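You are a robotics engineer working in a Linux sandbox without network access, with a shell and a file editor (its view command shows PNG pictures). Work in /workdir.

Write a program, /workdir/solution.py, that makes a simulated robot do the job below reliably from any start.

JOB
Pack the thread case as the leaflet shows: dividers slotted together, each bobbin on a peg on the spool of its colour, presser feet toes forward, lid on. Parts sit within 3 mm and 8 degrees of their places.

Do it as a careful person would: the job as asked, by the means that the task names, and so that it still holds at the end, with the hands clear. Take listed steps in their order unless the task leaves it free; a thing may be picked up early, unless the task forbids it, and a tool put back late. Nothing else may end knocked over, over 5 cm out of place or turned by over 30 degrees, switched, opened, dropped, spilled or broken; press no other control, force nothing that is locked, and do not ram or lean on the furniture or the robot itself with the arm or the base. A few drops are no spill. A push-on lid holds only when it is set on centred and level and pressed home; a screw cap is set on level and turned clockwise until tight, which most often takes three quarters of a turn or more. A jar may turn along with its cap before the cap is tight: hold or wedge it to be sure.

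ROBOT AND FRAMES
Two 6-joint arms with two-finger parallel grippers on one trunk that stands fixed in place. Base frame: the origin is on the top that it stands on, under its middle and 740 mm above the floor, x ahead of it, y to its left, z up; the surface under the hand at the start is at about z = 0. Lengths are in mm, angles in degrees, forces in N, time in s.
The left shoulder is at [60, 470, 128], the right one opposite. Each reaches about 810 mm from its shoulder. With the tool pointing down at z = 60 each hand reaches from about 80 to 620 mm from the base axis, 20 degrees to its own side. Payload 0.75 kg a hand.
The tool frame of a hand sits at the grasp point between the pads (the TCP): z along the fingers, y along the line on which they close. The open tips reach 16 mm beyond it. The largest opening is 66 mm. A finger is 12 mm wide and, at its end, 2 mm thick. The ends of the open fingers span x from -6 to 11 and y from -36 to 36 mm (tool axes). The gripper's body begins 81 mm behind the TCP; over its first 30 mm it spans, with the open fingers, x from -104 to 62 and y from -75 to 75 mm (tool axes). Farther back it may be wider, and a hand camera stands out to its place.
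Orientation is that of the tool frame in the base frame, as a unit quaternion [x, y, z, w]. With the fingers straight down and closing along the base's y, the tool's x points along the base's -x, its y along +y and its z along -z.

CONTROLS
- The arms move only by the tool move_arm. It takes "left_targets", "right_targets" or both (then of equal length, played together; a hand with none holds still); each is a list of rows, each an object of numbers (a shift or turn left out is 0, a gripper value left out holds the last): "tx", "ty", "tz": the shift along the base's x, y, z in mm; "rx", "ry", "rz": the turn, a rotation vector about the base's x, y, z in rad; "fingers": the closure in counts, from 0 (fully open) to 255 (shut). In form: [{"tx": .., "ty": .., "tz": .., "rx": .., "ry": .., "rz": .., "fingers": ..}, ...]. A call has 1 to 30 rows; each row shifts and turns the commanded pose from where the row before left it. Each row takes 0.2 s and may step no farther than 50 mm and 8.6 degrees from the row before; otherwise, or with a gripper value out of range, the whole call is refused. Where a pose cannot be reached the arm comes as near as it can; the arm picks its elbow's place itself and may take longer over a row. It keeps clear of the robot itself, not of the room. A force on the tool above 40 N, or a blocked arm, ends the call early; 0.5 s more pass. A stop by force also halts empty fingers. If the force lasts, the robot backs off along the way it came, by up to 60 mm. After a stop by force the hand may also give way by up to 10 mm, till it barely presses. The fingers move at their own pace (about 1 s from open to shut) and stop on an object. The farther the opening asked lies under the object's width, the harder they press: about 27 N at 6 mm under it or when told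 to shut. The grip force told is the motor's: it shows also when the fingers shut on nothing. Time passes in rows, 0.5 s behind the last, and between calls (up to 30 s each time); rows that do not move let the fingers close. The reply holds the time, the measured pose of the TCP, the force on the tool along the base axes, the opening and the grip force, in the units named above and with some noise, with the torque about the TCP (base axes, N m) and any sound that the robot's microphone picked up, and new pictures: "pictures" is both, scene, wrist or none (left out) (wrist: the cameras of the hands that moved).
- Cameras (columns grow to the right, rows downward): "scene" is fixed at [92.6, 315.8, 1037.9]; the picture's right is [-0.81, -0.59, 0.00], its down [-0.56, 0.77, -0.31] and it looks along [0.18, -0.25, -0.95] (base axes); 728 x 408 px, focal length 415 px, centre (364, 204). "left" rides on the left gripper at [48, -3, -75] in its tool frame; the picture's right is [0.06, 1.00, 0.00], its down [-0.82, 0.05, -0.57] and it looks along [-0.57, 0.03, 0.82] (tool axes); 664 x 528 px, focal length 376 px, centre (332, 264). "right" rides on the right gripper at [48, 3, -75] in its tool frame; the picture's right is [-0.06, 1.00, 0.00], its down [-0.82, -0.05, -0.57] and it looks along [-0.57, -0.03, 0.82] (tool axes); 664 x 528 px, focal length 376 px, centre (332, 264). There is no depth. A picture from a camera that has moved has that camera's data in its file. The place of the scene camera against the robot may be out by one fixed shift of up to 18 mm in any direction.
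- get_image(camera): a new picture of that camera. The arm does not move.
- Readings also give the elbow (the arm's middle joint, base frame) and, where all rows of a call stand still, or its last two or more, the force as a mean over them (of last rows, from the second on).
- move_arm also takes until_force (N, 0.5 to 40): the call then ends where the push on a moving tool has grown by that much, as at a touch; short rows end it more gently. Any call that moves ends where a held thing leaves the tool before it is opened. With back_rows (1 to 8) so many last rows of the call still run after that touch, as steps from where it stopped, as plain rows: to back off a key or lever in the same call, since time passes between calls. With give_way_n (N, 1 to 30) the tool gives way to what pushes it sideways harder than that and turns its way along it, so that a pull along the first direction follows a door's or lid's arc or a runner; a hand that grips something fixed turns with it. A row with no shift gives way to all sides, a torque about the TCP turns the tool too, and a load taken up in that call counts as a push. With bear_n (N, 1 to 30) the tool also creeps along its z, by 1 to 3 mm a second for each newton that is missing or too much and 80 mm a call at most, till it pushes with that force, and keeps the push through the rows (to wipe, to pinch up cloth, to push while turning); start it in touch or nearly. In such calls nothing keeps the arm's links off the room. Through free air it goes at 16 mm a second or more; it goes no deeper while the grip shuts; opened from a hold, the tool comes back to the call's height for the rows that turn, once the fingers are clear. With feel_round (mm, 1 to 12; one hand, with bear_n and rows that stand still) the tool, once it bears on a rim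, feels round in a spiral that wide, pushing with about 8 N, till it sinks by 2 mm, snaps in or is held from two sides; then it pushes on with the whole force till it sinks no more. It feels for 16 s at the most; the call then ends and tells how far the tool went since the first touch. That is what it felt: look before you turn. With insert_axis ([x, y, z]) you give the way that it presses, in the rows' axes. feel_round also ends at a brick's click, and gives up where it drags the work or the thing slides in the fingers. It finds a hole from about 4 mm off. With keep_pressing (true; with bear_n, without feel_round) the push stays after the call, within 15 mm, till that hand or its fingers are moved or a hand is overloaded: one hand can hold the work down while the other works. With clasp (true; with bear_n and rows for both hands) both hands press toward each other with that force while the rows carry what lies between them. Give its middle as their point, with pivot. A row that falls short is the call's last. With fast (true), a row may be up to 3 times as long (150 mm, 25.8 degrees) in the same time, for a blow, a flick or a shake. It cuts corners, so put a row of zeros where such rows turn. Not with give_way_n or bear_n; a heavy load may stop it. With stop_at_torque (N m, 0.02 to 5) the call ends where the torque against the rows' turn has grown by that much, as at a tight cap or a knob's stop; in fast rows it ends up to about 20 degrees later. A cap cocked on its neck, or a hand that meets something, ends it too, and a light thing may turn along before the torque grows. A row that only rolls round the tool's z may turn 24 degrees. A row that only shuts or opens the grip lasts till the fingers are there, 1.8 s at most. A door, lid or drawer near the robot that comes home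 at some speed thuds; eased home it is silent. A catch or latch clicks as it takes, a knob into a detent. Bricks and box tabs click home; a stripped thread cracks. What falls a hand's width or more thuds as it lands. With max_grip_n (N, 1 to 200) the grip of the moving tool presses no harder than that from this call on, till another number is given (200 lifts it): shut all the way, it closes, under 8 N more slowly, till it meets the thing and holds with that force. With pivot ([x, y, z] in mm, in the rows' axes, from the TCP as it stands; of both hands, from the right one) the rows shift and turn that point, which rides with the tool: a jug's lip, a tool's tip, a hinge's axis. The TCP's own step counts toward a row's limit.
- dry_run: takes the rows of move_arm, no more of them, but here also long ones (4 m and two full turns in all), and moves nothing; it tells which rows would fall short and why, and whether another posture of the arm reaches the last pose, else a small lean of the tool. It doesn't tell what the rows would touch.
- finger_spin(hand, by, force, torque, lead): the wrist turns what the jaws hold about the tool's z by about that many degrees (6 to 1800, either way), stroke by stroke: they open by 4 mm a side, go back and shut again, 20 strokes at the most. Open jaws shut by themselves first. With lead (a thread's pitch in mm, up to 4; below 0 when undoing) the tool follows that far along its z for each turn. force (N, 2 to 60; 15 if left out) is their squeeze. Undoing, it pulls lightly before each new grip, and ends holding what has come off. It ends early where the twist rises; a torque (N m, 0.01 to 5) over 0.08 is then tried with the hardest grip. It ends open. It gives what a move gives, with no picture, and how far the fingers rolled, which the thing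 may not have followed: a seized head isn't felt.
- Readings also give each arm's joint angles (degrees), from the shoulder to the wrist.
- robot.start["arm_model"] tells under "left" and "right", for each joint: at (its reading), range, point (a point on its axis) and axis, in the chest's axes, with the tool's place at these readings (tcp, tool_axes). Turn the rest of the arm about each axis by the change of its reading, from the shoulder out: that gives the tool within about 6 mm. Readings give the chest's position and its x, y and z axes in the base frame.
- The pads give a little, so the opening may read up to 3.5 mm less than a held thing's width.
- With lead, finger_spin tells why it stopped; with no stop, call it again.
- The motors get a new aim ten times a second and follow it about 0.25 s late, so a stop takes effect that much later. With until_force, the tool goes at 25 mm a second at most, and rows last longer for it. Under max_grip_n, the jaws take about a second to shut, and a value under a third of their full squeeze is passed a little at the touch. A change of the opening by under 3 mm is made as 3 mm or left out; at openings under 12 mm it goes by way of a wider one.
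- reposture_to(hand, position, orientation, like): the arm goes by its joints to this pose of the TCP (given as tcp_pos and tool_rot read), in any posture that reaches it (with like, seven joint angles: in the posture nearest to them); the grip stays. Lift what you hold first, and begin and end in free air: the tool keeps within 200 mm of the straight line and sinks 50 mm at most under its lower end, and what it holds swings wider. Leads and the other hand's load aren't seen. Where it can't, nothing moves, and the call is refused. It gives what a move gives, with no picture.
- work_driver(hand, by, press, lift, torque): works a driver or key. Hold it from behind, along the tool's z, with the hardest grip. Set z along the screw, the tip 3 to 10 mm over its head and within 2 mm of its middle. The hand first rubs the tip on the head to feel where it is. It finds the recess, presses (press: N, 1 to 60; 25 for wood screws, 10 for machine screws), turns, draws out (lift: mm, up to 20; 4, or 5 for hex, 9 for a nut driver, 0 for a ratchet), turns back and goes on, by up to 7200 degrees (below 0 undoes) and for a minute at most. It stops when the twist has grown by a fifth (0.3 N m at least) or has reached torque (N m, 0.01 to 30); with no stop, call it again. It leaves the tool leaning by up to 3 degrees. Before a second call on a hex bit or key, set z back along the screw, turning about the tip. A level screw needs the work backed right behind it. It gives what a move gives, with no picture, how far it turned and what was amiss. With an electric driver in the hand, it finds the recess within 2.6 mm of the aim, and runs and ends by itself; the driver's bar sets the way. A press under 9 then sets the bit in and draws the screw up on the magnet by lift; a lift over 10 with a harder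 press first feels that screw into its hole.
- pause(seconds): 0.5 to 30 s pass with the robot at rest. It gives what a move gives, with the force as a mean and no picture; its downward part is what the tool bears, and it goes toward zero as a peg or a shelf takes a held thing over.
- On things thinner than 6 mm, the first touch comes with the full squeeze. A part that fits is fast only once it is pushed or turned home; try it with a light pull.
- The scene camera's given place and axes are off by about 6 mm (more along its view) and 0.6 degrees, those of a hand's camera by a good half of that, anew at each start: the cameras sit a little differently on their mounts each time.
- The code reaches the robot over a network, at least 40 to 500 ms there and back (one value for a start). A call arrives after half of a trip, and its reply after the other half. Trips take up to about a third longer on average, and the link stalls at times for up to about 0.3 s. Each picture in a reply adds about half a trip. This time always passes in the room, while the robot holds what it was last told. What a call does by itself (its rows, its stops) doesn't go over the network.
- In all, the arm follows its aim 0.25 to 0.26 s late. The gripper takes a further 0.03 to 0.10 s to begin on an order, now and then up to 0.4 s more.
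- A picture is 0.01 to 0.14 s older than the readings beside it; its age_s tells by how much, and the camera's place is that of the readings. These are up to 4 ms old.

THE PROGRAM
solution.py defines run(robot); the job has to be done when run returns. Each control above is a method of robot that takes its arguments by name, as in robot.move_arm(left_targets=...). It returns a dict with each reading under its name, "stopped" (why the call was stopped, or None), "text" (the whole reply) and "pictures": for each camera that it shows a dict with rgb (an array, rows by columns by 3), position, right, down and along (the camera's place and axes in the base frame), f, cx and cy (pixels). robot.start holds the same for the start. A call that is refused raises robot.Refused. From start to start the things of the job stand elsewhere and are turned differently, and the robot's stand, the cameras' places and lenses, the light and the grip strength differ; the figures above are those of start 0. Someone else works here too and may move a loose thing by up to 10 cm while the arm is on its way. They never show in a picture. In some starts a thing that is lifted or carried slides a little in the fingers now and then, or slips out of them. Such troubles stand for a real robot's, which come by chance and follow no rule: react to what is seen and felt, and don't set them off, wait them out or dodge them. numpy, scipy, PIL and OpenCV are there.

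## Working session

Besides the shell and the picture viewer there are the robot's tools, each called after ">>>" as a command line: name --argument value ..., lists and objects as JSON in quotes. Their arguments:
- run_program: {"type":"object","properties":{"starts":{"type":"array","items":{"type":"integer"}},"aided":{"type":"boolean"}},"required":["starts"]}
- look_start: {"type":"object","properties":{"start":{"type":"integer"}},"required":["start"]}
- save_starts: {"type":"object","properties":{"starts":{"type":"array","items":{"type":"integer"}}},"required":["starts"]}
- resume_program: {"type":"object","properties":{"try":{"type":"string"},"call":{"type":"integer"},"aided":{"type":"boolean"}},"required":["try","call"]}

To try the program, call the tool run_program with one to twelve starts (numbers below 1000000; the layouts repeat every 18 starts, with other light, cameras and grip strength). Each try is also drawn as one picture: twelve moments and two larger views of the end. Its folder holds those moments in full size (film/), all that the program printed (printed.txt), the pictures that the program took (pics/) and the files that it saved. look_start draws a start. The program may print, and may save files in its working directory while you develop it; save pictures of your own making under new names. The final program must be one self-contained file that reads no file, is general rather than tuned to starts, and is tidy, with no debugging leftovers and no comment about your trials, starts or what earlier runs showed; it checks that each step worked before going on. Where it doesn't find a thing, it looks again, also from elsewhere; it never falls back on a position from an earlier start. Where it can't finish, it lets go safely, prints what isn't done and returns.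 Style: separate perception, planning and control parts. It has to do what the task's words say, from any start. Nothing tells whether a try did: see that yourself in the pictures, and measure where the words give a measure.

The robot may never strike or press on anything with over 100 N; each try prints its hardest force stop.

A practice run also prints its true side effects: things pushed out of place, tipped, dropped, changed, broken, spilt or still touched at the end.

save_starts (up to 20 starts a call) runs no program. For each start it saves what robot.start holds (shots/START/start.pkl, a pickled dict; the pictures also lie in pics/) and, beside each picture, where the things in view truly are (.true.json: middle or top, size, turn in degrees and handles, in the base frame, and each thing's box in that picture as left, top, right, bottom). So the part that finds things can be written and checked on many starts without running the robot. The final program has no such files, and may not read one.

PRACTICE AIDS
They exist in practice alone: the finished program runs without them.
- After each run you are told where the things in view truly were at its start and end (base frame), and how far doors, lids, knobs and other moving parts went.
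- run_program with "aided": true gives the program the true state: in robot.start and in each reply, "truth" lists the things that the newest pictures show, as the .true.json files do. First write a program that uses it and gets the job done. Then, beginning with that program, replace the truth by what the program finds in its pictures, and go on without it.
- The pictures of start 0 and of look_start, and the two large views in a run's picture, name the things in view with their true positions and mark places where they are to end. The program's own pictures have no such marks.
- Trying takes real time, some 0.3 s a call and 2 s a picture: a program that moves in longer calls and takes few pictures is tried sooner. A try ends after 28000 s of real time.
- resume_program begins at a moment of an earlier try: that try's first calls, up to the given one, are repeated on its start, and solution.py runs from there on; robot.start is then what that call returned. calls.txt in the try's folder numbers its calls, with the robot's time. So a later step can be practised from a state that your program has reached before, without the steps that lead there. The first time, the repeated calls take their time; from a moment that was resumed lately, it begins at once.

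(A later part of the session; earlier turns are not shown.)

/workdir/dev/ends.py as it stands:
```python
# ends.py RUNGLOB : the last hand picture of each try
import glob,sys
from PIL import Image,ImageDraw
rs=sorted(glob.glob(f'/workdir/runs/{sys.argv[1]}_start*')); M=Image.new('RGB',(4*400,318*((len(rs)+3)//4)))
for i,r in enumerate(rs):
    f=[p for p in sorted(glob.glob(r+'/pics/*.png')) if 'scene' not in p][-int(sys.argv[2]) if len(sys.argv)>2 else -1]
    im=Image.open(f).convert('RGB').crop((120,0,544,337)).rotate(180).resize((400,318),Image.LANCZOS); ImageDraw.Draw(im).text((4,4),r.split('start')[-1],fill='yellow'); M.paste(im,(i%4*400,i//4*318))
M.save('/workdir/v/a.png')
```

>>> run_program --starts '[5026,5028,5029,5031,5034,5037,5038,5039,5032,5035,5036,5030]'

```text
start 5026: the program ran to its end; ended at 923 s after 437 calls; force stops 0; side effects: none; picture: runs/039_start5026/film.png
truly, at the start (base frame, mm): thread case middle [240.0, -12.0, 15.0], turned -8.0 degrees; long divider middle [446.0, 199.0, 22.0], turned -97.0 degrees; short divider middle [366.0, 209.0, 22.0], turned -97.0 degrees; short divider middle [406.0, 204.0, 22.0], turned -97.0 degrees; red spool middle [191.0, 367.0, 29.0], turned 121.0 degrees; bobbin peg middle [344.0, -202.0, 19.0], turned -120.0 degrees; red bobbin middle [257.0, 161.0, 30.0], turned -101.0 degrees; teal spool middle [347.0, -141.0, 29.0], turned 11.0 degrees; bobbin peg middle [401.0, -4.0, 19.0], turned 40.0 degrees; teal bobbin middle [279.0, 274.0, 30.0], turned -101.0 degrees; purple spool middle [184.0, 164.0, 29.0], turned -175.0 degrees; bobbin peg middle [168.0, -144.0, 19.0], turned -151.0 degrees; purple bobbin middle [268.0, 218.0, 30.0], turned -101.0 degrees;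 foot block middle [257.0, -287.0, 19.0], turned -76.0 degrees; gold presser foot middle [393.0, -85.0, 19.0], turned -126.0 degrees; white presser foot middle [83.0, -169.0, 19.0], turned -147.0 degrees
truly, at the end (base frame, mm): thread case middle [239.0, -11.0, 15.0], turned -8.0 degrees; long divider middle [239.0, -10.0, 18.0], turned 172.0 degrees; short divider middle [205.0, -5.0, 18.0], turned 82.0 degrees; short divider middle [272.0, -15.0, 18.0], turned -98.0 degrees; red spool middle [177.0, 30.0, 35.0], turned 83.0 degrees; bobbin peg middle [310.0, 12.0, 67.0], turned -97.0 degrees; red bobbin middle [177.0, 29.0, 79.0], turned -113.0 degrees; teal spool middle [244.0, 20.0, 35.0], turned 33.0 degrees; bobbin peg middle [244.0, 20.0, 67.0], turned 62.0 degrees; teal bobbin middle [243.0, 20.0, 79.0], turned -128.0 degrees; purple spool middle [310.0, 11.0, 35.0], turned -173.0 degrees; bobbin peg middle [177.0, 29.0, 67.0], turned -144.0 degrees; purple bobbin middle [309.0, 12.0, 79.0], turned -113.0 degrees; foot block middle [235.0, -38.0, 25.0], turned -8.0 degrees; gold presser foot middle [216.0, -36.0, 53.0], turned -8.0 degrees; white presser foot middle [235.0, -38.0, 53.0], turned -7.0 degrees
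The thread case is packed.

start 5028: the program ran to its end; ended at 985 s after 477 calls; force stops 0; side effects: none; picture: runs/039_start5028/film.png
truly, at the start (base frame, mm): thread case middle [330.0, -3.0, 15.0], turned -89.0 degrees; long divider middle [484.0, 234.0, 22.0], turned -103.0 degrees; short divider middle [406.0, 252.0, 22.0], turned -103.0 degrees; short divider middle [445.0, 243.0, 22.0], turned -103.0 degrees; red spool middle [634.0, 256.0, 29.0], turned -45.0 degrees; bobbin peg middle [521.0, 99.0, 19.0], turned -124.0 degrees; red bobbin middle [276.0, 195.0, 30.0], turned -78.0 degrees; teal spool middle [45.0, 197.0, 29.0], turned -89.0 degrees; bobbin peg middle [181.0, 38.0, 19.0], turned -58.0 degrees; teal bobbin middle [252.0, 309.0, 30.0], turned -78.0 degrees; purple spool middle [103.0, 26.0, 29.0], turned 146.0 degrees; bobbin peg middle [318.0, -280.0, 19.0], turned 117.0 degrees; purple bobbin middle [264.0, 252.0, 30.0], turned -78.0 degrees; foot block middle [389.0, -236.0, 19.0], turned -90.0 degrees; gold presser foot middle [213.0, -111.0, 19.0], turned 114.0 degrees; white presser foot middle [147.0, -48.0, 19.0], turned -62.0 degrees
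truly, at the end (base frame, mm): thread case middle [333.0, -5.0, 15.0], turned -88.0 degrees; long divider middle [333.0, -5.0, 18.0], turned 92.0 degrees; short divider middle [334.0, -39.0, 18.0], turned -179.0 degrees; short divider middle [332.0, 29.0, 18.0], turned -178.0 degrees; red spool middle [363.0, 63.0, 35.0], turned -69.0 degrees; bobbin peg middle [364.0, -5.0, 67.0], turned -139.0 degrees; red bobbin middle [362.0, 63.0, 79.0], turned -73.0 degrees; teal spool middle [364.0, -5.0, 35.0], turned 48.0 degrees; bobbin peg middle [366.0, -72.0, 67.0], turned -86.0 degrees; teal bobbin middle [365.0, -5.0, 79.0], turned 2.0 degrees; purple spool middle [367.0, -72.0, 35.0], turned 125.0 degrees; bobbin peg middle [363.0, 63.0, 67.0], turned -136.0 degrees; purple bobbin middle [366.0, -71.0, 79.0], turned 135.0 degrees; foot block middle [305.0, -5.0, 25.0], turned -88.0 degrees; gold presser foot middle [303.0, 13.0, 53.0], turned -88.0 degrees; white presser foot middle [305.0, -5.0, 53.0], turned -87.0 degrees
the purple spool is not where it was
the purple bobbin does not go home
the oil bottle does not go home
The thread case is packed.

start 5029: the program ran to its end; ended at 972 s after 442 calls; force stops 0; side effects: none; picture: runs/039_start5029/film.png
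truly, at the start (base frame, mm): thread case middle [302.0, 35.0, 15.0], turned 180.0 degrees; long divider middle [471.0, 375.0, 22.0], turned -94.0 degrees; short divider middle [391.0, 380.0, 22.0], turned -94.0 degrees; short divider middle [431.0, 378.0, 22.0], turned -94.0 degrees; red spool middle [395.0, 253.0, 29.0], turned -85.0 degrees; bobbin peg middle [489.0, -106.0, 19.0], turned 76.0 degrees; teal spool middle [297.0, 180.0, 29.0], turned 42.0 degrees; bobbin peg middle [633.0, 311.0, 19.0], turned -44.0 degrees; teal bobbin middle [260.0, 372.0, 30.0], turned -68.0 degrees; purple spool middle [275.0, 499.0, 29.0], turned -106.0 degrees; bobbin peg middle [420.0, 150.0, 19.0], turned 4.0 degrees; purple bobbin middle [282.0, 318.0, 30.0], turned -68.0 degrees; foot block middle [329.0, -103.0, 19.0], turned 174.0 degrees; gold presser foot middle [414.0, -116.0, 19.0], turned 1.0 degrees; white presser foot middle [203.0, -180.0, 19.0], turned -172.0 degrees; black presser foot middle [221.0, -281.0, 19.0], turned 18.0 degrees
truly, at the end (base frame, mm): thread case middle [301.0, 34.0, 15.0], turned 179.0 degrees; long divider middle [301.0, 34.0, 18.0], turned 179.0 degrees; short divider middle [335.0, 33.0, 18.0], turned -91.0 degrees; short divider middle [267.0, 34.0, 18.0], turned 90.0 degrees; red spool middle [368.0, 2.0, 35.0], turned -11.0 degrees; bobbin peg middle [234.0, 4.0, 67.0], turned 106.0 degrees; red bobbin middle [369.0, 2.0, 79.0], turned 19.0 degrees; teal spool middle [301.0, 3.0, 35.0], turned 26.0 degrees; bobbin peg middle [368.0, 2.0, 67.0], turned -95.0 degrees; teal bobbin middle [300.0, 3.0, 79.0], turned -106.0 degrees; purple spool middle [234.0, 5.0, 35.0], turned 178.0 degrees; bobbin peg middle [301.0, 3.0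, 67.0], turned -10.0 degrees; purple bobbin middle [233.0, 4.0, 79.0], turned -106.0 degrees; foot block middle [301.0, 62.0, 25.0], turned -1.0 degrees; gold presser foot middle [320.0, 62.0, 53.0], turned 179.0 degrees; white presser foot middle [302.0, 62.0, 53.0], turned 179.0 degrees
the gold foot does not go home
The thread case is packed.

start 5031: the program ran to its end; ended at 940 s after 448 calls; force stops 0; side effects: none; picture: runs/039_start5031/film.png
truly, at the start (base frame, mm): thread case middle [348.0, 50.0, 15.0], turned -90.0 degrees; long divider middle [501.0, 332.0, 22.0], turned -80.0 degrees; short divider middle [422.0, 318.0, 22.0], turned -80.0 degrees; short divider middle [461.0, 325.0, 22.0], turned -80.0 degrees; red spool middle [112.0, 187.0, 29.0], turned 73.0 degrees; bobbin peg middle [459.0, -71.0, 19.0], turned 68.0 degrees; red bobbin middle [268.0, 252.0, 30.0], turned -90.0 degrees; teal spool middle [353.0, 328.0, 29.0], turned -78.0 degrees; bobbin peg middle [173.0, 117.0, 19.0], turned 145.0 degrees; teal bobbin middle [268.0, 368.0, 30.0], turned -90.0 degrees; purple spool middle [172.0, 347.0, 29.0], turned 157.0 degrees; bobbin peg middle [444.0, 194.0, 19.0], turned -42.0 degrees; purple bobbin middle [268.0, 310.0, 30.0], turned -90.0 degrees; foot block middle [307.0, -256.0, 19.0], turned -67.0 degrees; gold presser foot middle [247.0, 85.0, 19.0], turned -178.0 degrees; white presser foot middle [334.0, 213.0, 19.0], turned 178.0 degrees
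truly, at the end (base frame, mm): thread case middle [350.0, 49.0, 15.0], turned -90.0 degrees; long divider middle [350.0, 49.0, 18.0], turned -90.0 degrees; short divider middle [350.0, 15.0, 18.0], turned -180.0 degrees; short divider middle [349.0, 83.0, 18.0], turned -180.0 degrees; red spool middle [381.0, 116.0, 35.0], turned 103.0 degrees; bobbin peg middle [382.0, -18.0, 67.0], turned 84.0 degrees; red bobbin middle [382.0, 115.0, 79.0], turned -89.0 degrees; teal spool middle [380.0, 49.0, 35.0], turned -122.0 degrees; bobbin peg middle [381.0, 115.0, 67.0], turned 176.0 degrees; teal bobbin middle [381.0, 49.0, 79.0], turned -74.0 degrees; purple spool middle [381.0, -18.0, 35.0], turned -98.0 degrees; bobbin peg middle [380.0, 49.0, 67.0], turned -54.0 degrees; purple bobbin middle [382.0, -18.0, 79.0], turned -17.0 degrees; foot block middle [321.0, 50.0, 25.0], turned -89.0 degrees; gold presser foot middle [320.0, 69.0, 53.0], turned -89.0 degrees; white presser foot middle [321.0, 50.0, 53.0], turned -89.0 degrees
The thread case is packed.

start 5034: the program ran to its end; ended at 1107 s after 492 calls; force stops 0; side effects: none; picture: runs/039_start5034/film.png
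truly, at the start (base frame, mm): thread case middle [357.0, -47.0, 15.0], turned -78.0 degrees; long divider middle [496.0, 272.0, 22.0], turned -102.0 degrees; short divider middle [418.0, 289.0, 22.0], turned -102.0 degrees; short divider middle [457.0, 280.0, 22.0], turned -102.0 degrees; red spool middle [239.0, 248.0, 29.0], turned -14.0 degrees; bobbin peg middle [477.0, -198.0, 19.0], turned -80.0 degrees; red bobbin middle [136.0, 124.0, 30.0], turned -93.0 degrees; teal spool middle [215.0, -68.0, 29.0], turned 21.0 degrees; bobbin peg middle [289.0, 107.0, 19.0], turned -169.0 degrees; teal bobbin middle [142.0, 240.0, 30.0], turned -93.0 degrees; purple spool middle [273.0, 328.0, 29.0], turned 80.0 degrees; purple bobbin middle [139.0, 182.0, 30.0], turned -93.0 degrees; foot block middle [184.0, -351.0, 19.0], turned -11.0 degrees; white presser foot middle [146.0, -28.0, 19.0], turned 5.0 degrees; black presser foot middle [298.0, -213.0, 19.0], turned 37.0 degrees; oil bottle middle [175.0, -185.0, 39.0], turned 19.0 degrees
truly, at the end (base frame, mm): thread case middle [357.0, -49.0, 15.0], turned -78.0 degrees; long divider middle [357.0, -48.0, 18.0], turned 102.0 degrees; short divider middle [351.0, -15.0, 18.0], turned -168.0 degrees; short divider middle [365.0, -82.0, 18.0], turned -168.0 degrees; red spool middle [373.0, 23.0, 35.0], turned -108.0 degrees; bobbin peg middle [401.0, -108.0, 67.0], turned -68.0 degrees; red bobbin middle [373.0, 24.0, 79.0], turned -179.0 degrees; teal spool middle [389.0, -43.0, 35.0], turned 78.0 degrees; bobbin peg middle [373.0, 24.0, 67.0], turned -141.0 degrees; teal bobbin middle [389.0, -43.0, 79.0], turned 167.0 degrees; purple spool middle [401.0, -107.0, 35.0], turned 91.0 degrees; bobbin peg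 middle [389.0, -43.0, 67.0], turned 74.0 degrees; purple bobbin middle [401.0, -108.0, 79.0], turned -108.0 degrees; foot block middle [329.0, -55.0, 25.0], turned 102.0 degrees; gold presser foot middle [326.0, -35.0, 53.0], turned -79.0 degrees; white presser foot middle [329.0, -55.0, 53.0], turned -78.0 degrees
the red spool is not where it was
The thread case is packed.

start 5037: the program ran to its end; ended at 1148 s after 548 calls; force stops 0; side effects: none; picture: runs/039_start5037/film.png
truly, at the start (base frame, mm): thread case middle [348.0, -50.0, 15.0], turned -90.0 degrees; long divider middle [493.0, 253.0, 22.0], turned -87.0 degrees; short divider middle [413.0, 249.0, 22.0], turned -87.0 degrees; short divider middle [453.0, 251.0, 22.0], turned -87.0 degrees; red spool middle [144.0, -32.0, 29.0], turned 54.0 degrees; bobbin peg middle [366.0, -230.0, 19.0], turned -52.0 degrees; red bobbin middle [160.0, 144.0, 30.0], turned -99.0 degrees; teal spool middle [335.0, 192.0, 29.0], turned -118.0 degrees; bobbin peg middle [422.0, 125.0, 19.0], turned -132.0 degrees; teal bobbin middle [178.0, 258.0, 30.0], turned -99.0 degrees; purple spool middle [319.0, 295.0, 29.0], turned 55.0 degrees; bobbin peg middle [492.0, -184.0, 19.0], turned 74.0 degrees; purple bobbin middle [169.0, 201.0, 30.0], turned -99.0 degrees; foot block middle [269.0, -389.0, 19.0], turned 137.0 degrees; gold presser foot middle [310.0, -269.0, 19.0], turned 110.0 degrees; white presser foot middle [354.0, -184.0, 19.0], turned -105.0 degrees
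truly, at the end (base frame, mm): thread case middle [350.0, -51.0, 15.0], turned -90.0 degrees; long divider middle [351.0, -51.0, 18.0], turned -90.0 degrees; short divider middle [350.0, -17.0, 18.0], turned -180.0 degrees; short divider middle [351.0, -85.0, 18.0], turned -180.0 degrees; red spool middle [380.0, 16.0, 35.0], turned 11.0 degrees; bobbin peg middle [381.0, -51.0, 67.0], turned -36.0 degrees; red bobbin middle [380.0, 16.0, 79.0], turned -106.0 degrees; teal spool middle [381.0, -51.0, 35.0], turned -176.0 degrees; bobbin peg middle [380.0, 16.0, 67.0], turned -41.0 degrees; teal bobbin middle [381.0, -52.0, 79.0], turned -180.0 degrees; purple spool middle [381.0, -118.0, 35.0], turned 34.0 degrees; bobbin peg middle [382.0, -118.0, 67.0], turned 149.0 degrees; purple bobbin middle [382.0, -118.0, 79.0], turned -105.0 degrees; foot block middle [323.0, -52.0, 25.0], turned 91.0 degrees; gold presser foot middle [323.0, -33.0, 53.0], turned -88.0 degrees; white presser foot middle [322.0, -51.0, 53.0], turned -89.0 degrees
the case is not where it was
the case is not where it was
the case is not where it was
the teal bobbin does not go home
the black foot does not go home
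the right arm stopped: stopped in row 5 (right hand): the held thing left the tool; the commanded pose is now the measured one
The thread case is packed.

start 5038: the program ran to its end; ended at 934 s after 446 calls; force stops 0; side effects: none; picture: runs/039_start5038/film.png
truly, at the start (base frame, mm): thread case middle [308.0, 84.0, 15.0], turned -79.0 degrees; long divider middle [525.0, 344.0, 22.0], turned -93.0 degrees; short divider middle [445.0, 349.0, 22.0], turned -93.0 degrees; short divider middle [485.0, 346.0, 22.0], turned -93.0 degrees; red spool middle [262.0, 507.0, 29.0], turned 32.0 degrees; bobbin peg middle [151.0, 109.0, 19.0], turned -156.0 degrees; red bobbin middle [220.0, 268.0, 30.0], turned -101.0 degrees; teal spool middle [380.0, 255.0, 29.0], turned -175.0 degrees; bobbin peg middle [274.0, -168.0, 19.0], turned -82.0 degrees; teal bobbin middle [241.0, 382.0, 30.0], turned -101.0 degrees; purple spool middle [64.0, 218.0, 29.0], turned -6.0 degrees; bobbin peg middle [221.0, -127.0, 19.0], turned 76.0 degrees; purple bobbin middle [231.0, 325.0, 30.0], turned -101.0 degrees; foot block middle [204.0, -224.0, 19.0], turned -92.0 degrees; gold presser foot middle [281.0, -322.0, 19.0], turned 162.0 degrees; white presser foot middle [227.0, -327.0, 19.0], turned -31.0 degrees
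truly, at the end (base frame, mm): thread case middle [310.0, 84.0, 15.0], turned -79.0 degrees; long divider middle [310.0, 84.0, 18.0], turned -79.0 degrees; short divider middle [317.0, 50.0, 18.0], turned -169.0 degrees; short divider middle [304.0, 117.0, 18.0], turned -169.0 degrees; red spool middle [328.0, 155.0, 35.0], turned -32.0 degrees; bobbin peg middle [341.0, 90.0, 67.0], turned -175.0 degrees; red bobbin middle [328.0, 155.0, 79.0], turned -94.0 degrees; teal spool middle [341.0, 90.0, 35.0], turned 146.0 degrees; bobbin peg middle [354.0, 24.0, 67.0], turned -41.0 degrees; teal bobbin middle [342.0, 90.0, 79.0], turned -124.0 degrees; purple spool middle [353.0, 23.0, 35.0], turned 94.0 degrees; bobbin peg middle [328.0, 155.0, 67.0], turned 101.0 degrees; purple bobbin middle [354.0, 24.0, 79.0], turned -50.0 degrees; foot block middle [283.0, 78.0, 25.0], turned -80.0 degrees; gold presser foot middle [280.0, 97.0, 53.0], turned -81.0 degrees; white presser foot middle [283.0, 79.0, 53.0], turned -80.0 degrees
the peg does not go home
the gold foot does not go home
The thread case is packed.

start 5039: the program ran to its end; ended at 937 s after 419 calls; force stops 0; side effects: none; picture: runs/039_start5039/film.png
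truly, at the start (base frame, mm): thread case middle [263.0, 13.0, 15.0], turned 90.0 degrees; long divider middle [428.0, 296.0, 22.0], turned -102.0 degrees; short divider middle [350.0, 313.0, 22.0], turned -102.0 degrees; short divider middle [389.0, 305.0, 22.0], turned -102.0 degrees; red spool middle [158.0, 253.0, 29.0], turned 4.0 degrees; bobbin peg middle [63.0, 145.0, 19.0], turned -8.0 degrees; red bobbin middle [259.0, 211.0, 30.0], turned -76.0 degrees; teal spool middle [318.0, 454.0, 29.0], turned 59.0 degrees; bobbin peg middle [285.0, -137.0, 19.0], turned -73.0 degrees; teal bobbin middle [232.0, 324.0, 30.0], turned -76.0 degrees; purple spool middle [564.0, 311.0, 29.0], turned 135.0 degrees; bobbin peg middle [456.0, 144.0, 19.0], turned 36.0 degrees; purple bobbin middle [246.0, 267.0, 30.0], turned -76.0 degrees; foot block middle [76.0, -310.0, 19.0], turned 69.0 degrees; gold presser foot middle [148.0, -112.0, 19.0], turned -135.0 degrees; white presser foot middle [288.0, -251.0, 19.0], turned -110.0 degrees
truly, at the end (base frame, mm): thread case middle [264.0, 11.0, 15.0], turned 90.0 degrees; long divider middle [264.0, 11.0, 18.0], turned -90.0 degrees; short divider middle [264.0, -23.0, 18.0], turned 180.0 degrees; short divider middle [264.0, 45.0, 18.0], turned -180.0 degrees; red spool middle [232.0, -56.0, 35.0], turned 80.0 degrees; bobbin peg middle [233.0, 11.0, 67.0], turned -38.0 degrees; red bobbin middle [233.0, -56.0, 79.0], turned -18.0 degrees; teal spool middle [233.0, 11.0, 35.0], turned 0.0 degrees; bobbin peg middle [233.0, -56.0, 67.0], turned -59.0 degrees; teal bobbin middle [233.0, 11.0, 79.0], turned -105.0 degrees; purple spool middle [233.0, 78.0, 35.0], turned 121.0 degrees; bobbin peg middle [233.0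, 78.0, 67.0], turned 5.0 degrees; purple bobbin middle [233.0, 78.0, 79.0], turned -90.0 degrees; foot block middle [293.0, 11.0, 25.0], turned 90.0 degrees; gold presser foot middle [294.0, -7.0, 53.0], turned 89.0 degrees; white presser foot middle [294.0, 12.0, 53.0], turned 90.0 degrees
the peg is not where it was
the black foot does not go home
The thread case is packed.

start 5032: the program ran to its end; ended at 998 s after 470 calls; force stops 0; side effects: none; picture: runs/039_start5032/film.png
truly, at the start (base frame, mm): thread case middle [238.0, -37.0, 15.0], turned 62.0 degrees; long divider middle [507.0, 231.0, 22.0], turned -89.0 degrees; short divider middle [427.0, 229.0, 22.0], turned -89.0 degrees; short divider middle [467.0, 230.0, 22.0], turned -89.0 degrees; red spool middle [455.0, 339.0, 29.0], turned -13.0 degrees; bobbin peg middle [693.0, 205.0, 19.0], turned -127.0 degrees; red bobbin middle [260.0, 144.0, 30.0], turned -91.0 degrees; teal spool middle [277.0, 382.0, 29.0], turned 17.0 degrees; bobbin peg middle [454.0, 75.0, 19.0], turned -90.0 degrees; teal bobbin middle [262.0, 260.0, 30.0], turned -91.0 degrees; purple spool middle [164.0, 194.0, 29.0], turned 74.0 degrees; bobbin peg middle [378.0, 205.0, 19.0], turned -4.0 degrees; purple bobbin middle [261.0, 202.0, 30.0], turned -91.0 degrees; foot block middle [230.0, -403.0, 19.0], turned -15.0 degrees; gold presser foot middle [559.0, -305.0, 19.0], turned -151.0 degrees; white presser foot middle [341.0, -365.0, 19.0], turned 68.0 degrees
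truly, at the end (base frame, mm): thread case middle [239.0, -36.0, 15.0], turned 62.0 degrees; long divider middle [238.0, -36.0, 18.0], turned -118.0 degrees; short divider middle [222.0, -66.0, 18.0], turned -28.0 degrees; short divider middle [254.0, -5.0, 18.0], turned 152.0 degrees; red spool middle [179.0, -81.0, 35.0], turned 3.0 degrees; bobbin peg middle [179.0, -80.0, 67.0], turned 139.0 degrees; red bobbin middle [179.0, -80.0, 79.0], turned -105.0 degrees; teal spool middle [211.0, -21.0, 35.0], turned -42.0 degrees; bobbin peg middle [211.0, -21.0, 67.0], turned -118.0 degrees; teal bobbin middle [211.0, -22.0, 79.0], turned -118.0 degrees; purple spool middle [242.0, 39.0, 35.0], turned 75.0 degrees; bobbin peg middle [242.0, 39.0, 67.0], turned -32.0 degrees; purple bobbin middle [242.0, 39.0, 79.0], turned -103.0 degrees; foot block middle [263.0, -50.0, 25.0], turned 61.0 degrees; gold presser foot middle [254.0, -66.0, 53.0], turned 62.0 degrees; white presser foot middle [263.0, -49.0, 53.0], turned 61.0 degrees
the peg is not where it was
no way to take the peg to its place
the black foot does not go home
The thread case is packed.

start 5035: the program ran to its end; ended at 997 s after 418 calls; force stops 0; side effects: none; picture: runs/039_start5035/film.png
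truly, at the start (base frame, mm): thread case middle [276.0, 51.0, 15.0], turned -29.0 degrees; long divider middle [455.0, 338.0, 22.0], turned -119.0 degrees; short divider middle [385.0, 377.0, 22.0], turned -119.0 degrees; short divider middle [420.0, 358.0, 22.0], turned -119.0 degrees; red spool middle [486.0, 200.0, 29.0], turned -64.0 degrees; bobbin peg middle [419.0, 127.0, 10.0], turned -90.0 degrees; red bobbin middle [292.0, 233.0, 30.0], turned -87.0 degrees; teal spool middle [585.0, 360.0, 29.0], turned -177.0 degrees; bobbin peg middle [387.0, -94.0, 19.0], turned 143.0 degrees; teal bobbin middle [285.0, 348.0, 30.0], turned -87.0 degrees; purple spool middle [99.0, 322.0, 29.0], turned -116.0 degrees; bobbin peg middle [442.0, -70.0, 19.0], turned -141.0 degrees; purple bobbin middle [288.0, 290.0, 30.0], turned -87.0 degrees; foot block middle [174.0, -301.0, 19.0], turned -119.0 degrees; gold presser foot middle [198.0, -147.0, 19.0], turned -110.0 degrees; white presser foot middle [358.0, -146.0, 19.0], turned -83.0 degrees
truly, at the end (base frame, mm): thread case middle [274.0, 53.0, 15.0], turned -28.0 degrees; long divider middle [275.0, 54.0, 18.0], turned 152.0 degrees; short divider middle [304.0, 37.0, 18.0], turned -118.0 degrees; short divider middle [245.0, 69.0, 18.0], turned -118.0 degrees; red spool middle [230.0, 113.0, 35.0], turned -97.0 degrees; bobbin peg middle [349.0, 49.0, 67.0], turned -107.0 degrees; red bobbin middle [231.0, 112.0, 79.0], turned -103.0 degrees; teal spool middle [290.0, 80.0, 35.0], turned 51.0 degrees; bobbin peg middle [230.0, 112.0, 67.0], turned -49.0 degrees; teal bobbin middle [290.0, 80.0, 79.0], turned -118.0 degrees; purple spool middle [349.0, 50.0, 35.0], turned -40.0 degrees; bobbin peg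 middle [290.0, 80.0, 67.0], turned -154.0 degrees; purple bobbin middle [349.0, 50.0, 79.0], turned -103.0 degrees; foot block middle [261.0, 29.0, 25.0], turned 153.0 degrees; gold presser foot middle [244.0, 38.0, 53.0], turned -28.0 degrees; white presser foot middle [261.0, 29.0, 53.0], turned -27.0 degrees
The thread case is packed.

start 5036: the program ran to its end; ended at 1254 s after 590 calls; force stops 0; side effects: none; picture: runs/039_start5036/film.png
truly, at the start (base frame, mm): thread case middle [264.0, 16.0, 15.0], turned 2.0 degrees; long divider middle [517.0, 321.0, 22.0], turned -91.0 degrees; short divider middle [437.0, 322.0, 22.0], turned -91.0 degrees; short divider middle [477.0, 322.0, 22.0], turned -91.0 degrees; red spool middle [312.0, 505.0, 29.0], turned -23.0 degrees; bobbin peg middle [67.0, 131.0, 19.0], turned 69.0 degrees; red bobbin middle [346.0, 247.0, 30.0], turned -76.0 degrees; teal spool middle [460.0, 158.0, 29.0], turned -144.0 degrees; bobbin peg middle [413.0, 64.0, 10.0], turned 83.0 degrees; teal bobbin middle [318.0, 360.0, 30.0], turned -76.0 degrees; purple spool middle [402.0, 495.0, 29.0], turned 50.0 degrees; bobbin peg middle [195.0, 143.0, 19.0], turned 151.0 degrees; purple bobbin middle [332.0, 303.0, 30.0], turned -76.0 degrees; foot block middle [256.0, -338.0, 19.0], turned 110.0 degrees; gold presser foot middle [154.0, -378.0, 19.0], turned -91.0 degrees; white presser foot middle [167.0, -243.0, 19.0], turned -47.0 degrees
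truly, at the end (base frame, mm): thread case middle [264.0, 13.0, 15.0], turned 3.0 degrees; long divider middle [263.0, 14.0, 18.0], turned -177.0 degrees; short divider middle [297.0, 15.0, 18.0], turned 93.0 degrees; short divider middle [229.0, 12.0, 18.0], turned 93.0 degrees; red spool middle [195.0, 41.0, 35.0], turned -99.0 degrees; bobbin peg middle [262.0, 45.0, 67.0], turned 56.0 degrees; red bobbin middle [195.0, 40.0, 79.0], turned -117.0 degrees; teal spool middle [262.0, 45.0, 35.0], turned -171.0 degrees; bobbin peg middle [195.0, 40.0, 67.0], turned 89.0 degrees; teal bobbin middle [262.0, 46.0, 79.0], turned -117.0 degrees; purple spool middle [329.0, 48.0, 35.0], turned -10.0 degrees; bobbin peg middle [329.0, 48.0, 67.0], turned 167.0 degrees; purple bobbin middle [329.0, 49.0, 79.0], turned -102.0 degrees; foot block middle [266.0, -14.0, 25.0], turned -176.0 degrees; gold presser foot middle [247.0, -16.0, 53.0], turned 4.0 degrees; white presser foot middle [266.0, -14.0, 53.0], turned 3.0 degrees
the short divider does not go home
the left arm stopped: stopped in row 5 (left hand): the held thing left the tool; the commanded pose is now the measured one
the left arm stopped: stopped in row 1 (left hand): the held thing left the tool; the commanded pose is now the measured one
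the peg does not go home
The thread case is packed.

start 5030: the program ran to its end; ended at 925 s after 431 calls; force stops 0; side effects: none; picture: runs/039_start5030/film.png
truly, at the start (base frame, mm): thread case middle [293.0, -7.0, 15.0], turned -93.0 degrees; long divider middle [463.0, 302.0, 22.0], turned -99.0 degrees; short divider middle [384.0, 314.0, 22.0], turned -99.0 degrees; short divider middle [423.0, 308.0, 22.0], turned -99.0 degrees; red spool middle [402.0, 166.0, 29.0], turned 99.0 degrees; bobbin peg middle [416.0, 73.0, 29.0], turned -85.0 degrees; red bobbin middle [230.0, 203.0, 30.0], turned -108.0 degrees; teal spool middle [150.0, -72.0, 29.0], turned -88.0 degrees; bobbin peg middle [398.0, -100.0, 19.0], turned 28.0 degrees; teal bobbin middle [266.0, 313.0, 30.0], turned -108.0 degrees; bobbin peg middle [132.0, 5.0, 19.0], turned -84.0 degrees; purple bobbin middle [248.0, 258.0, 30.0], turned -108.0 degrees; foot block middle [58.0, -313.0, 19.0], turned -101.0 degrees; gold presser foot middle [239.0, -172.0, 19.0], turned 122.0 degrees; white presser foot middle [207.0, -246.0, 19.0], turned -164.0 degrees; black presser foot middle [172.0, -318.0, 19.0], turned 88.0 degrees
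truly, at the end (base frame, mm): thread case middle [292.0, -6.0, 15.0], turned -94.0 degrees; long divider middle [292.0, -6.0, 18.0], turned -94.0 degrees; short divider middle [291.0, -40.0, 18.0], turned -4.0 degrees; short divider middle [295.0, 28.0, 18.0], turned 176.0 degrees; red spool middle [329.0, 59.0, 35.0], turned 81.0 degrees; bobbin peg middle [329.0, 59.0, 67.0], turned -98.0 degrees; red bobbin middle [329.0, 59.0, 79.0], turned -108.0 degrees; teal spool middle [324.0, -8.0, 35.0], turned -122.0 degrees; bobbin peg middle [319.0, -75.0, 67.0], turned 39.0 degrees; teal bobbin middle [324.0, -8.0, 79.0], turned -59.0 degrees; purple spool middle [319.0, -75.0, 35.0], turned 122.0 degrees; bobbin peg middle [323.0, -8.0, 67.0], turned -103.0 degrees; purple bobbin middle [319.0, -75.0, 79.0], turned -61.0 degrees; foot block middle [264.0, -4.0, 25.0], turned -94.0 degrees; gold presser foot middle [265.0, 14.0, 53.0], turned -94.0 degrees; white presser foot middle [264.0, -4.0, 53.0], turned -94.0 degrees
The thread case is packed.
```

```bash
cd /workdir/dev; python ends.py '039*'; ls /workdir/runs | tail -30; cmp /workdir/solution.py /workdir/bak/l/solution.py; ls /workdir/bak/l
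```

```text
039_start5029
039_start5030
039_start5031
039_start5032
039_start5034
039_start5035
039_start5036
039_start5037
039_start5038
039_start5039
sim_0_1
sim_11
sim_11_1_s
sim_11_5_s
sim_13_2_dm
sim_14
sim_14_2_d
sim_17_1_sm
sim_17_2
sim_2
sim_3
sim_3_1_s
sim_3_2_m
sim_4_5_m
sim_5
sim_7
sim_7_1_s
sim_8
sim_8_2_m
sim_8_3_dsm
p0_geom.py
p1_arm.py
p2_parts.py
p3_edges.py
p4_belief.py
p5_search.py
p6_world.py
p7_plan.py
p8_hand.py
p9_job.py
solution.py
```

```bash
cd /workdir/dev; cat lg; ./lg 036_start192 0 140 | cut -c1-220 | head -120
```

```text
#!/bin/bash
# lg RUN from to [grep -v pattern]
awk -v a=$2 -v b=$3 '$1>=a && $1<=b' /workdir/runs/$1/log.txt | grep -Ev "${4:-BRING}" | sed 's/  */ /g; s/-0\.0/0/g; s/\b0\.0/0/g; s/\b0\./\./g; s/ True//' | cut -c1-140
6 m case .49 .80 w40 [.7 -1.8 -8.0 .7 0 .9]
6 find case 1 1.16 [(1.16, 363, -54, 0)]
7 m case .39 .79 w38 [14.5 18.5 -2.7 -.7 -1.1 -1.7]
8 m case .39 .75 w37 [3.7 -.8 -3.2 .7 -.2 .4]
9 m case .40 .72 w35 [.2 .1 -.7 .1 0 -.1]
15 m case .43 .75 w39 [12.0 -9.7 11.6 -3.4 -.6 -1.0]
16 m case .49 .80 w32 [-1.7 -1.5 .5 -.8 .1 -.4]
17 m case .55 .81 w36 [.6 -.1 -.9 0 0 .1]
21 LABEL 16
21 LABEL 16
21 LABEL 16
21 find red spool 15 1.02 [(1.02, 241, 246, 0)]
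21 find teal spool 15 .98 [(.98, 212, -70, 0)]
21 find purple spool 15 1.10 [(1.1, 273, 326, 0)]
21 find foot block 15 1.17 [(1.17, 181, -352, 0)]
21 find oil bottle 15 .91 [(.91, 173, -185, 0)]
21 find pin tin 15 1.12 [(1.12, 83, -149, 0)]
21 find rack 15 1.24 [(1.24, 455, 275, 0)]
21 find bobbin strip 15 1.22 [(1.22, 138, 182, 0)]
21 find peg strip 15 1.33 [(1.33, 491, -50, 0)]
21 find lid 15 1.12 [(1.12, 472, -395, 0)]
21 find long divider 15 1.14 [(1.14, 496, 269, 0)]
21 find short divider 15 1.36 [(1.36, 418, 286, 0)]
21 find short divider 15 1.31 [(1.31, 457, 277, 0)]
21 find red bobbin 15 .97 [(.97, 137, 124, 0)]
21 find teal bobbin 15 .50 [(.5, 143, 240, 0), (.5, 143, 240, 0)]
21 find purple bobbin 15 .70 [(.7, 140, 182, 0), (.7, 140, 182, 0)]
21 find peg 15 1.12 [(1.12, 474, -200, 0)]
21 find peg 15 1.09 [(1.09, 422, -229, 0)]
21 find peg 15 1.07 [(1.07, 288, 107, 0)]
21 find gold foot 15 .90 [(.9, 261, -419, 0)]
21 find white foot 15 1.24 [(1.24, 144, -27, 0)]
21 find black foot 15 1.08 [(1.08, 295, -214, 0)]
23 find teal bobbin 1 .59 [(.59, 144, 240, 0), (.59, 144, 240, 0)]
24 find purple bobbin 1 .80 [(.8, 140, 182, 0)]
25 PICK long divider left cost .6 [497.1 269.7 9.9] grip [0 0 14.0] 0 lean 15 to case
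26 m rack .43 .75 w7 [1.5 1.0 .8 -.2 0 .2]
26 m long divider .32 .83 w8 [-.4 -.4 -.6 -.3 -.1 .2]
27 m rack .40 .69 w4 [.4 0 0 -.1 .1 0]
27 m long divider .62 .81 w8 [-.1 -.1 -.1 .2 0 -.1]
28 settle 0 [.3 -.6 .1]
30 g miss [-.1 1.2 -2.4] F [0 0 -6.5]
30 picked gap 3.1 [-.4 0 .5 0 .1 0]
31 m long divider .40 .59 w5 [.8 .2 -.9 .5 .4 -.2]
31 m case .50 .78 w3 [.8 2.1 .1 .1 -.1 .3]
31 true-est [-.9 -1.2 -2.1]
32 m long divider .42 .61 w5 [.1 0 0 .1 -.1 0]
32 m case .52 .71 w3 [.6 .3 0 0 -.1 0]
32 true-est [.2 -1.3 -2.0]
34 settle 1 [.2 .4 -.9] [.1 .4 -1.4]
37 wiggle miss [.2 -.9 .7] F [11.0 -19.1 -.3]
38 g miss [.2 -.5 1.1] F [1.8 -3.1 3.3]
39 g miss [.5 -.7 3.3] F [.2 -2.1 5.4]
39 opening +14
43 m case .50 .71 w6 [.8 .6 .1 0 -.1 .1]
43 m long divider .33 .67 w8 [.5 0 .2 -.5 0 .1]
43 put off [.1 .4 .1 .4 .1]
44 PICK short divider left cost 1.1 [457.9 276.9 9.5] grip [-16.0 0 14.0] 0 lean 7 to case
45 m rack .49 .78 w13 [-.6 -1.4 -.5 -.1 0 0]
45 m short divider .49 1.06 w15 [-.2 .2 -.2 .2 0 0]
46 m rack .56 .78 w7 [.3 -.8 -.5 0 0 0]
46 m short divider .48 1.04 w12 [0 .1 0 0 0 0]
47 settle 0 [.4 .5 .1]
49 g miss [-.3 -.2 -1.7] F [0 .1 -5.5]
49 picked gap 3.1 [.2 0 .2 0 -.1 0]
50 m short divider .32 .30 w9 [.3 1.0 -.2 2.5 -.9 .2]
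50 m case .53 .77 w4 [2.3 .9 1.0 .1 -.4 0]
50 true-est [-.2 1.9 -.1]
51 m short divider .32 .28 w9 [0 .1 -.1 .1 -.1 0]
51 m case .44 .80 w3 [.4 0 -.1 0 -.1 0]
51 true-est [-.2 1.2 -1.1]
52 settle 0 [.3 0 -1.7] [.2 0 -1.2]
55 wiggle miss [-.2 -1.4 -.4] F [-8.4 14.4 -1.1]
56 g miss [0 -1.6 5.6] F [4.2 -12.0 7.3]
57 wiggle miss [0 -1.2 -1.1] F [7.7 -17.1 -.1]
58 g miss [.3 -1.0 2.8] F [5.8 -10.7 2.5]
58 opening +14
62 m case .52 .71 w9 [.4 -.2 .4 .2 0 -.2]
62 m short divider .32 .30 w16 [-.3 -.8 -.2 .1 0 -.1]
62 put off [.4 .3 -.1 0 -.1]
63 PICK short divider left cost 10.0 [417.9 286.1 9.6] grip [-16.0 0 14.0] 0 lean 0 to table
65 m rack .46 .75 w11 [.1 -2.7 -.9 -.3 .2 -.3]
65 m short divider .61 1.02 w12 [-.1 .3 -.1 .2 .1 0]
66 m rack .51 .78 w6 [-.3 -.8 -.9 -.1 .1 0]
66 m short divider .63 1.04 w10 [0 0 .1 0 0 0]
68 settle 1 [.8 .1 .9]
70 g miss [-1.4 .8 -1.6] F [-.3 1.5 -5.6]
70 picked gap 3.1 [.3 0 -.4 0 0 0]
71 m short divider .56 .50 w8 [0 -.9 .2 -2.5 -.2 .1]
72 m short divider .56 .60 w8 [.1 0 .1 0 -.1 0]
73 settle 0 [-.4 -.5 0] [-.4 -.7 .3]
74 g miss [.1 -1.7 4.8] F [.1 -3.2 13.4]
74 opening +14
78 m short divider .31 .51 w12 [-1.0 .7 .1 0 0 0]
78 put off [.6 -2.3 0 0 -.1]
78 PICK short divider right cost .6 [100.6 37.7 .2] grip [-25.0 0 14.0] 0 lean 0 to case
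80 m short divider .69 .70 w40 [-.7 -1.6 -1.1 0 0 0]
81 m short divider .32 .50 w12 [.3 1.0 -.7 .1 0 -.1]
82 m short divider .40 .67 w9 [0 .5 0 .4 0 -.2]
84 settle 1 [.7 -.2 .1]
86 g miss [.6 .9 -1.3] F [-.5 .4 -4.8]
86 picked gap 3.1 [.9 0 .6 0 .4 0]
87 m short divider .52 .47 w8 [-.1 -.1 0 0 .1 -.2]
87 m case .44 .54 w2 [-.1 1.1 1.5 .1 .1 -.1]
87 true-est [.7 -.7 -.7]
88 m short divider .55 .38 w9 [-.4 0 -.5 0 1.1 0]
88 m case .54 .58 w2 [0 .2 0 0 0 0]
88 true-est [-.3 .1 -2.4]
90 settle 1 [-.1 -.1 1.0] [-.1 -.3 .3]
93 wiggle miss [.8 -.2 0] F [11.8 13.2 -2.0]
94 g miss [.6 -.4 1.2] F [1.1 .9 3.9]
95 g miss [1.0 -.2 2.4] F [.1 0 5.9]
95 opening +14
99 m case .51 .58 w5 [-.1 .3 .3 0 .1 .1]
99 m short divider .32 .34 w12 [.6 .2 -.3 0 0 -.1]
99 put off [0 -.6 -.1 0 0]
100 PICK red spool left cost .1 [240.7 246.6 -.3] grip [0 0 38.0] 0 lean 7 to case
102 m red spool .52 .62 w40 [-1.8 .4 1.4 0 .1 -.1]
103 m red spool .42 .51 w40 [-.7 .2 .4 .1 .2 0]
104 settle 0 [.1 .3 -.4]
```

```bash
cd /workdir/dev; ./lg 036_start192 104 140 | cut -c1-220 | head -80; grep -n "def find\|def adopt\|def face_case\|face_case\|not where it was" p*.py
```

```text
104 settle 0 [.1 .3 -.4]
106 g miss [-.1 .9 -.8] F [.3 -.4 -6.1]
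106 picked gap 41.2 [.7 -.2 1.1 -.1 -.2 0]
107 SOUND heard: thud
107 FAULT drop red spool 11
107 !! 
110 find red spool 1 .91 [(.91, 339, 98, 90)]
111 find red spool 1 .93 [(.93, 339, 98, 90)]
111 PICK red spool left cost 4.8 [343.5 97.2 22.5] grip [0 0 38.0] 0 lean 47 to case
112 m red spool .47 .41 w40 [-1.3 2.6 2.4 .2 -.2 0]
113 m red spool .41 .59 w35 [-.9 .7 0 0 .1 0]
114 settle 0 [.5 -.3 1.1]
116 g miss [1.4 .2 -1.2] F [-.7 -.2 -7.2]
116 picked gap 41.6 [.1 0 -.3 0 0 0]
117 m red spool .30 .64 w34 [-.3 0 .4 -.2 .4 0]
117 m case .50 .62 w6 [1.9 1.4 2.9 .3 -.2 .1]
117 true-est [-.6 .3 -2.1]
118 m red spool .31 .59 w34 [-.1 0 .2 0 0 0]
118 m case .45 .55 w3 [1.0 .1 .5 -.3 -.3 -.1]
118 true-est [-.6 .3 -2.6]
119 settle 0 [.1 .2 -.6] [.1 .2 -.6]
120 g miss [1.1 -.6 4.1] F [-.8 -1.0 7.4]
121 g miss [-.1 .4 -.1] F [5.1 -10.8 -5.1]
122 g miss [.6 -.3 2.6] F [.4 -.2 6.3]
123 m red spool .33 .57 w34 [-.1 .1 .2 .1 0 0]
123 m case False .45 .52 w3 FAR 
123 !! the case is not where it was
125 g miss [-.1 .2 -3.7] F [-.2 .4 -6.2]
126 m case None - 
126 find case 1 .59 [(.59, 333, 83, 0)]
127 m case .37 .72 w21 [.4 .6 1.2 .5 .2 .2]
127 find case 1 .98 [(.98, 357, -50, 0)]
128 m red spool .38 .51 w34 [.1 0 0 0 -.1 0]
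129 m red spool .34 .48 w34 [.1 0 0 0 0 0]
130 settle 0 [-.2 .1 -.1] [-.2 .1 -.1]
131 g miss [-.6 -1.7 5.5] F [-.1 1.8 7.2]
131 opening +14
135 m red spool .39 .50 w40 [-.4 1.4 1.6 0 -.5 .3]
135 put off [-.4 -1.7 0 .2 0]
135 PICK red spool right cost 0 [99.6 -81.7 1.7] grip [0 0 38.0] 0 lean 0 to case
138 m red spool .45 .59 w40 [.9 .4 .1 0 -.2 0]
139 m red spool .39 .60 w40 [0 .6 -.2 .1 0 0]
140 settle 0 [.3 -.6 1.2]
p6_world.py:286:    def face_case(self, case, views):
p6_world.py:375:    def adopt(self, thing, sighting, views):
p6_world.py:385:    def find(self, thing, views, least=LIKELY, near=None, last_seen=None):
p6_world.py:402:    def find_leaflet(self, leaflet, views):
p9_job.py:245:            raise Setback(f'the {thing.name} is not where it was')
p9_job.py:436:                    raise Setback('the case is not where it was')
p9_job.py:440:            if world.face_case(case, views) < world.PLAIN_LABEL:
p9_job.py:442:        world.face_case(case, views)
```

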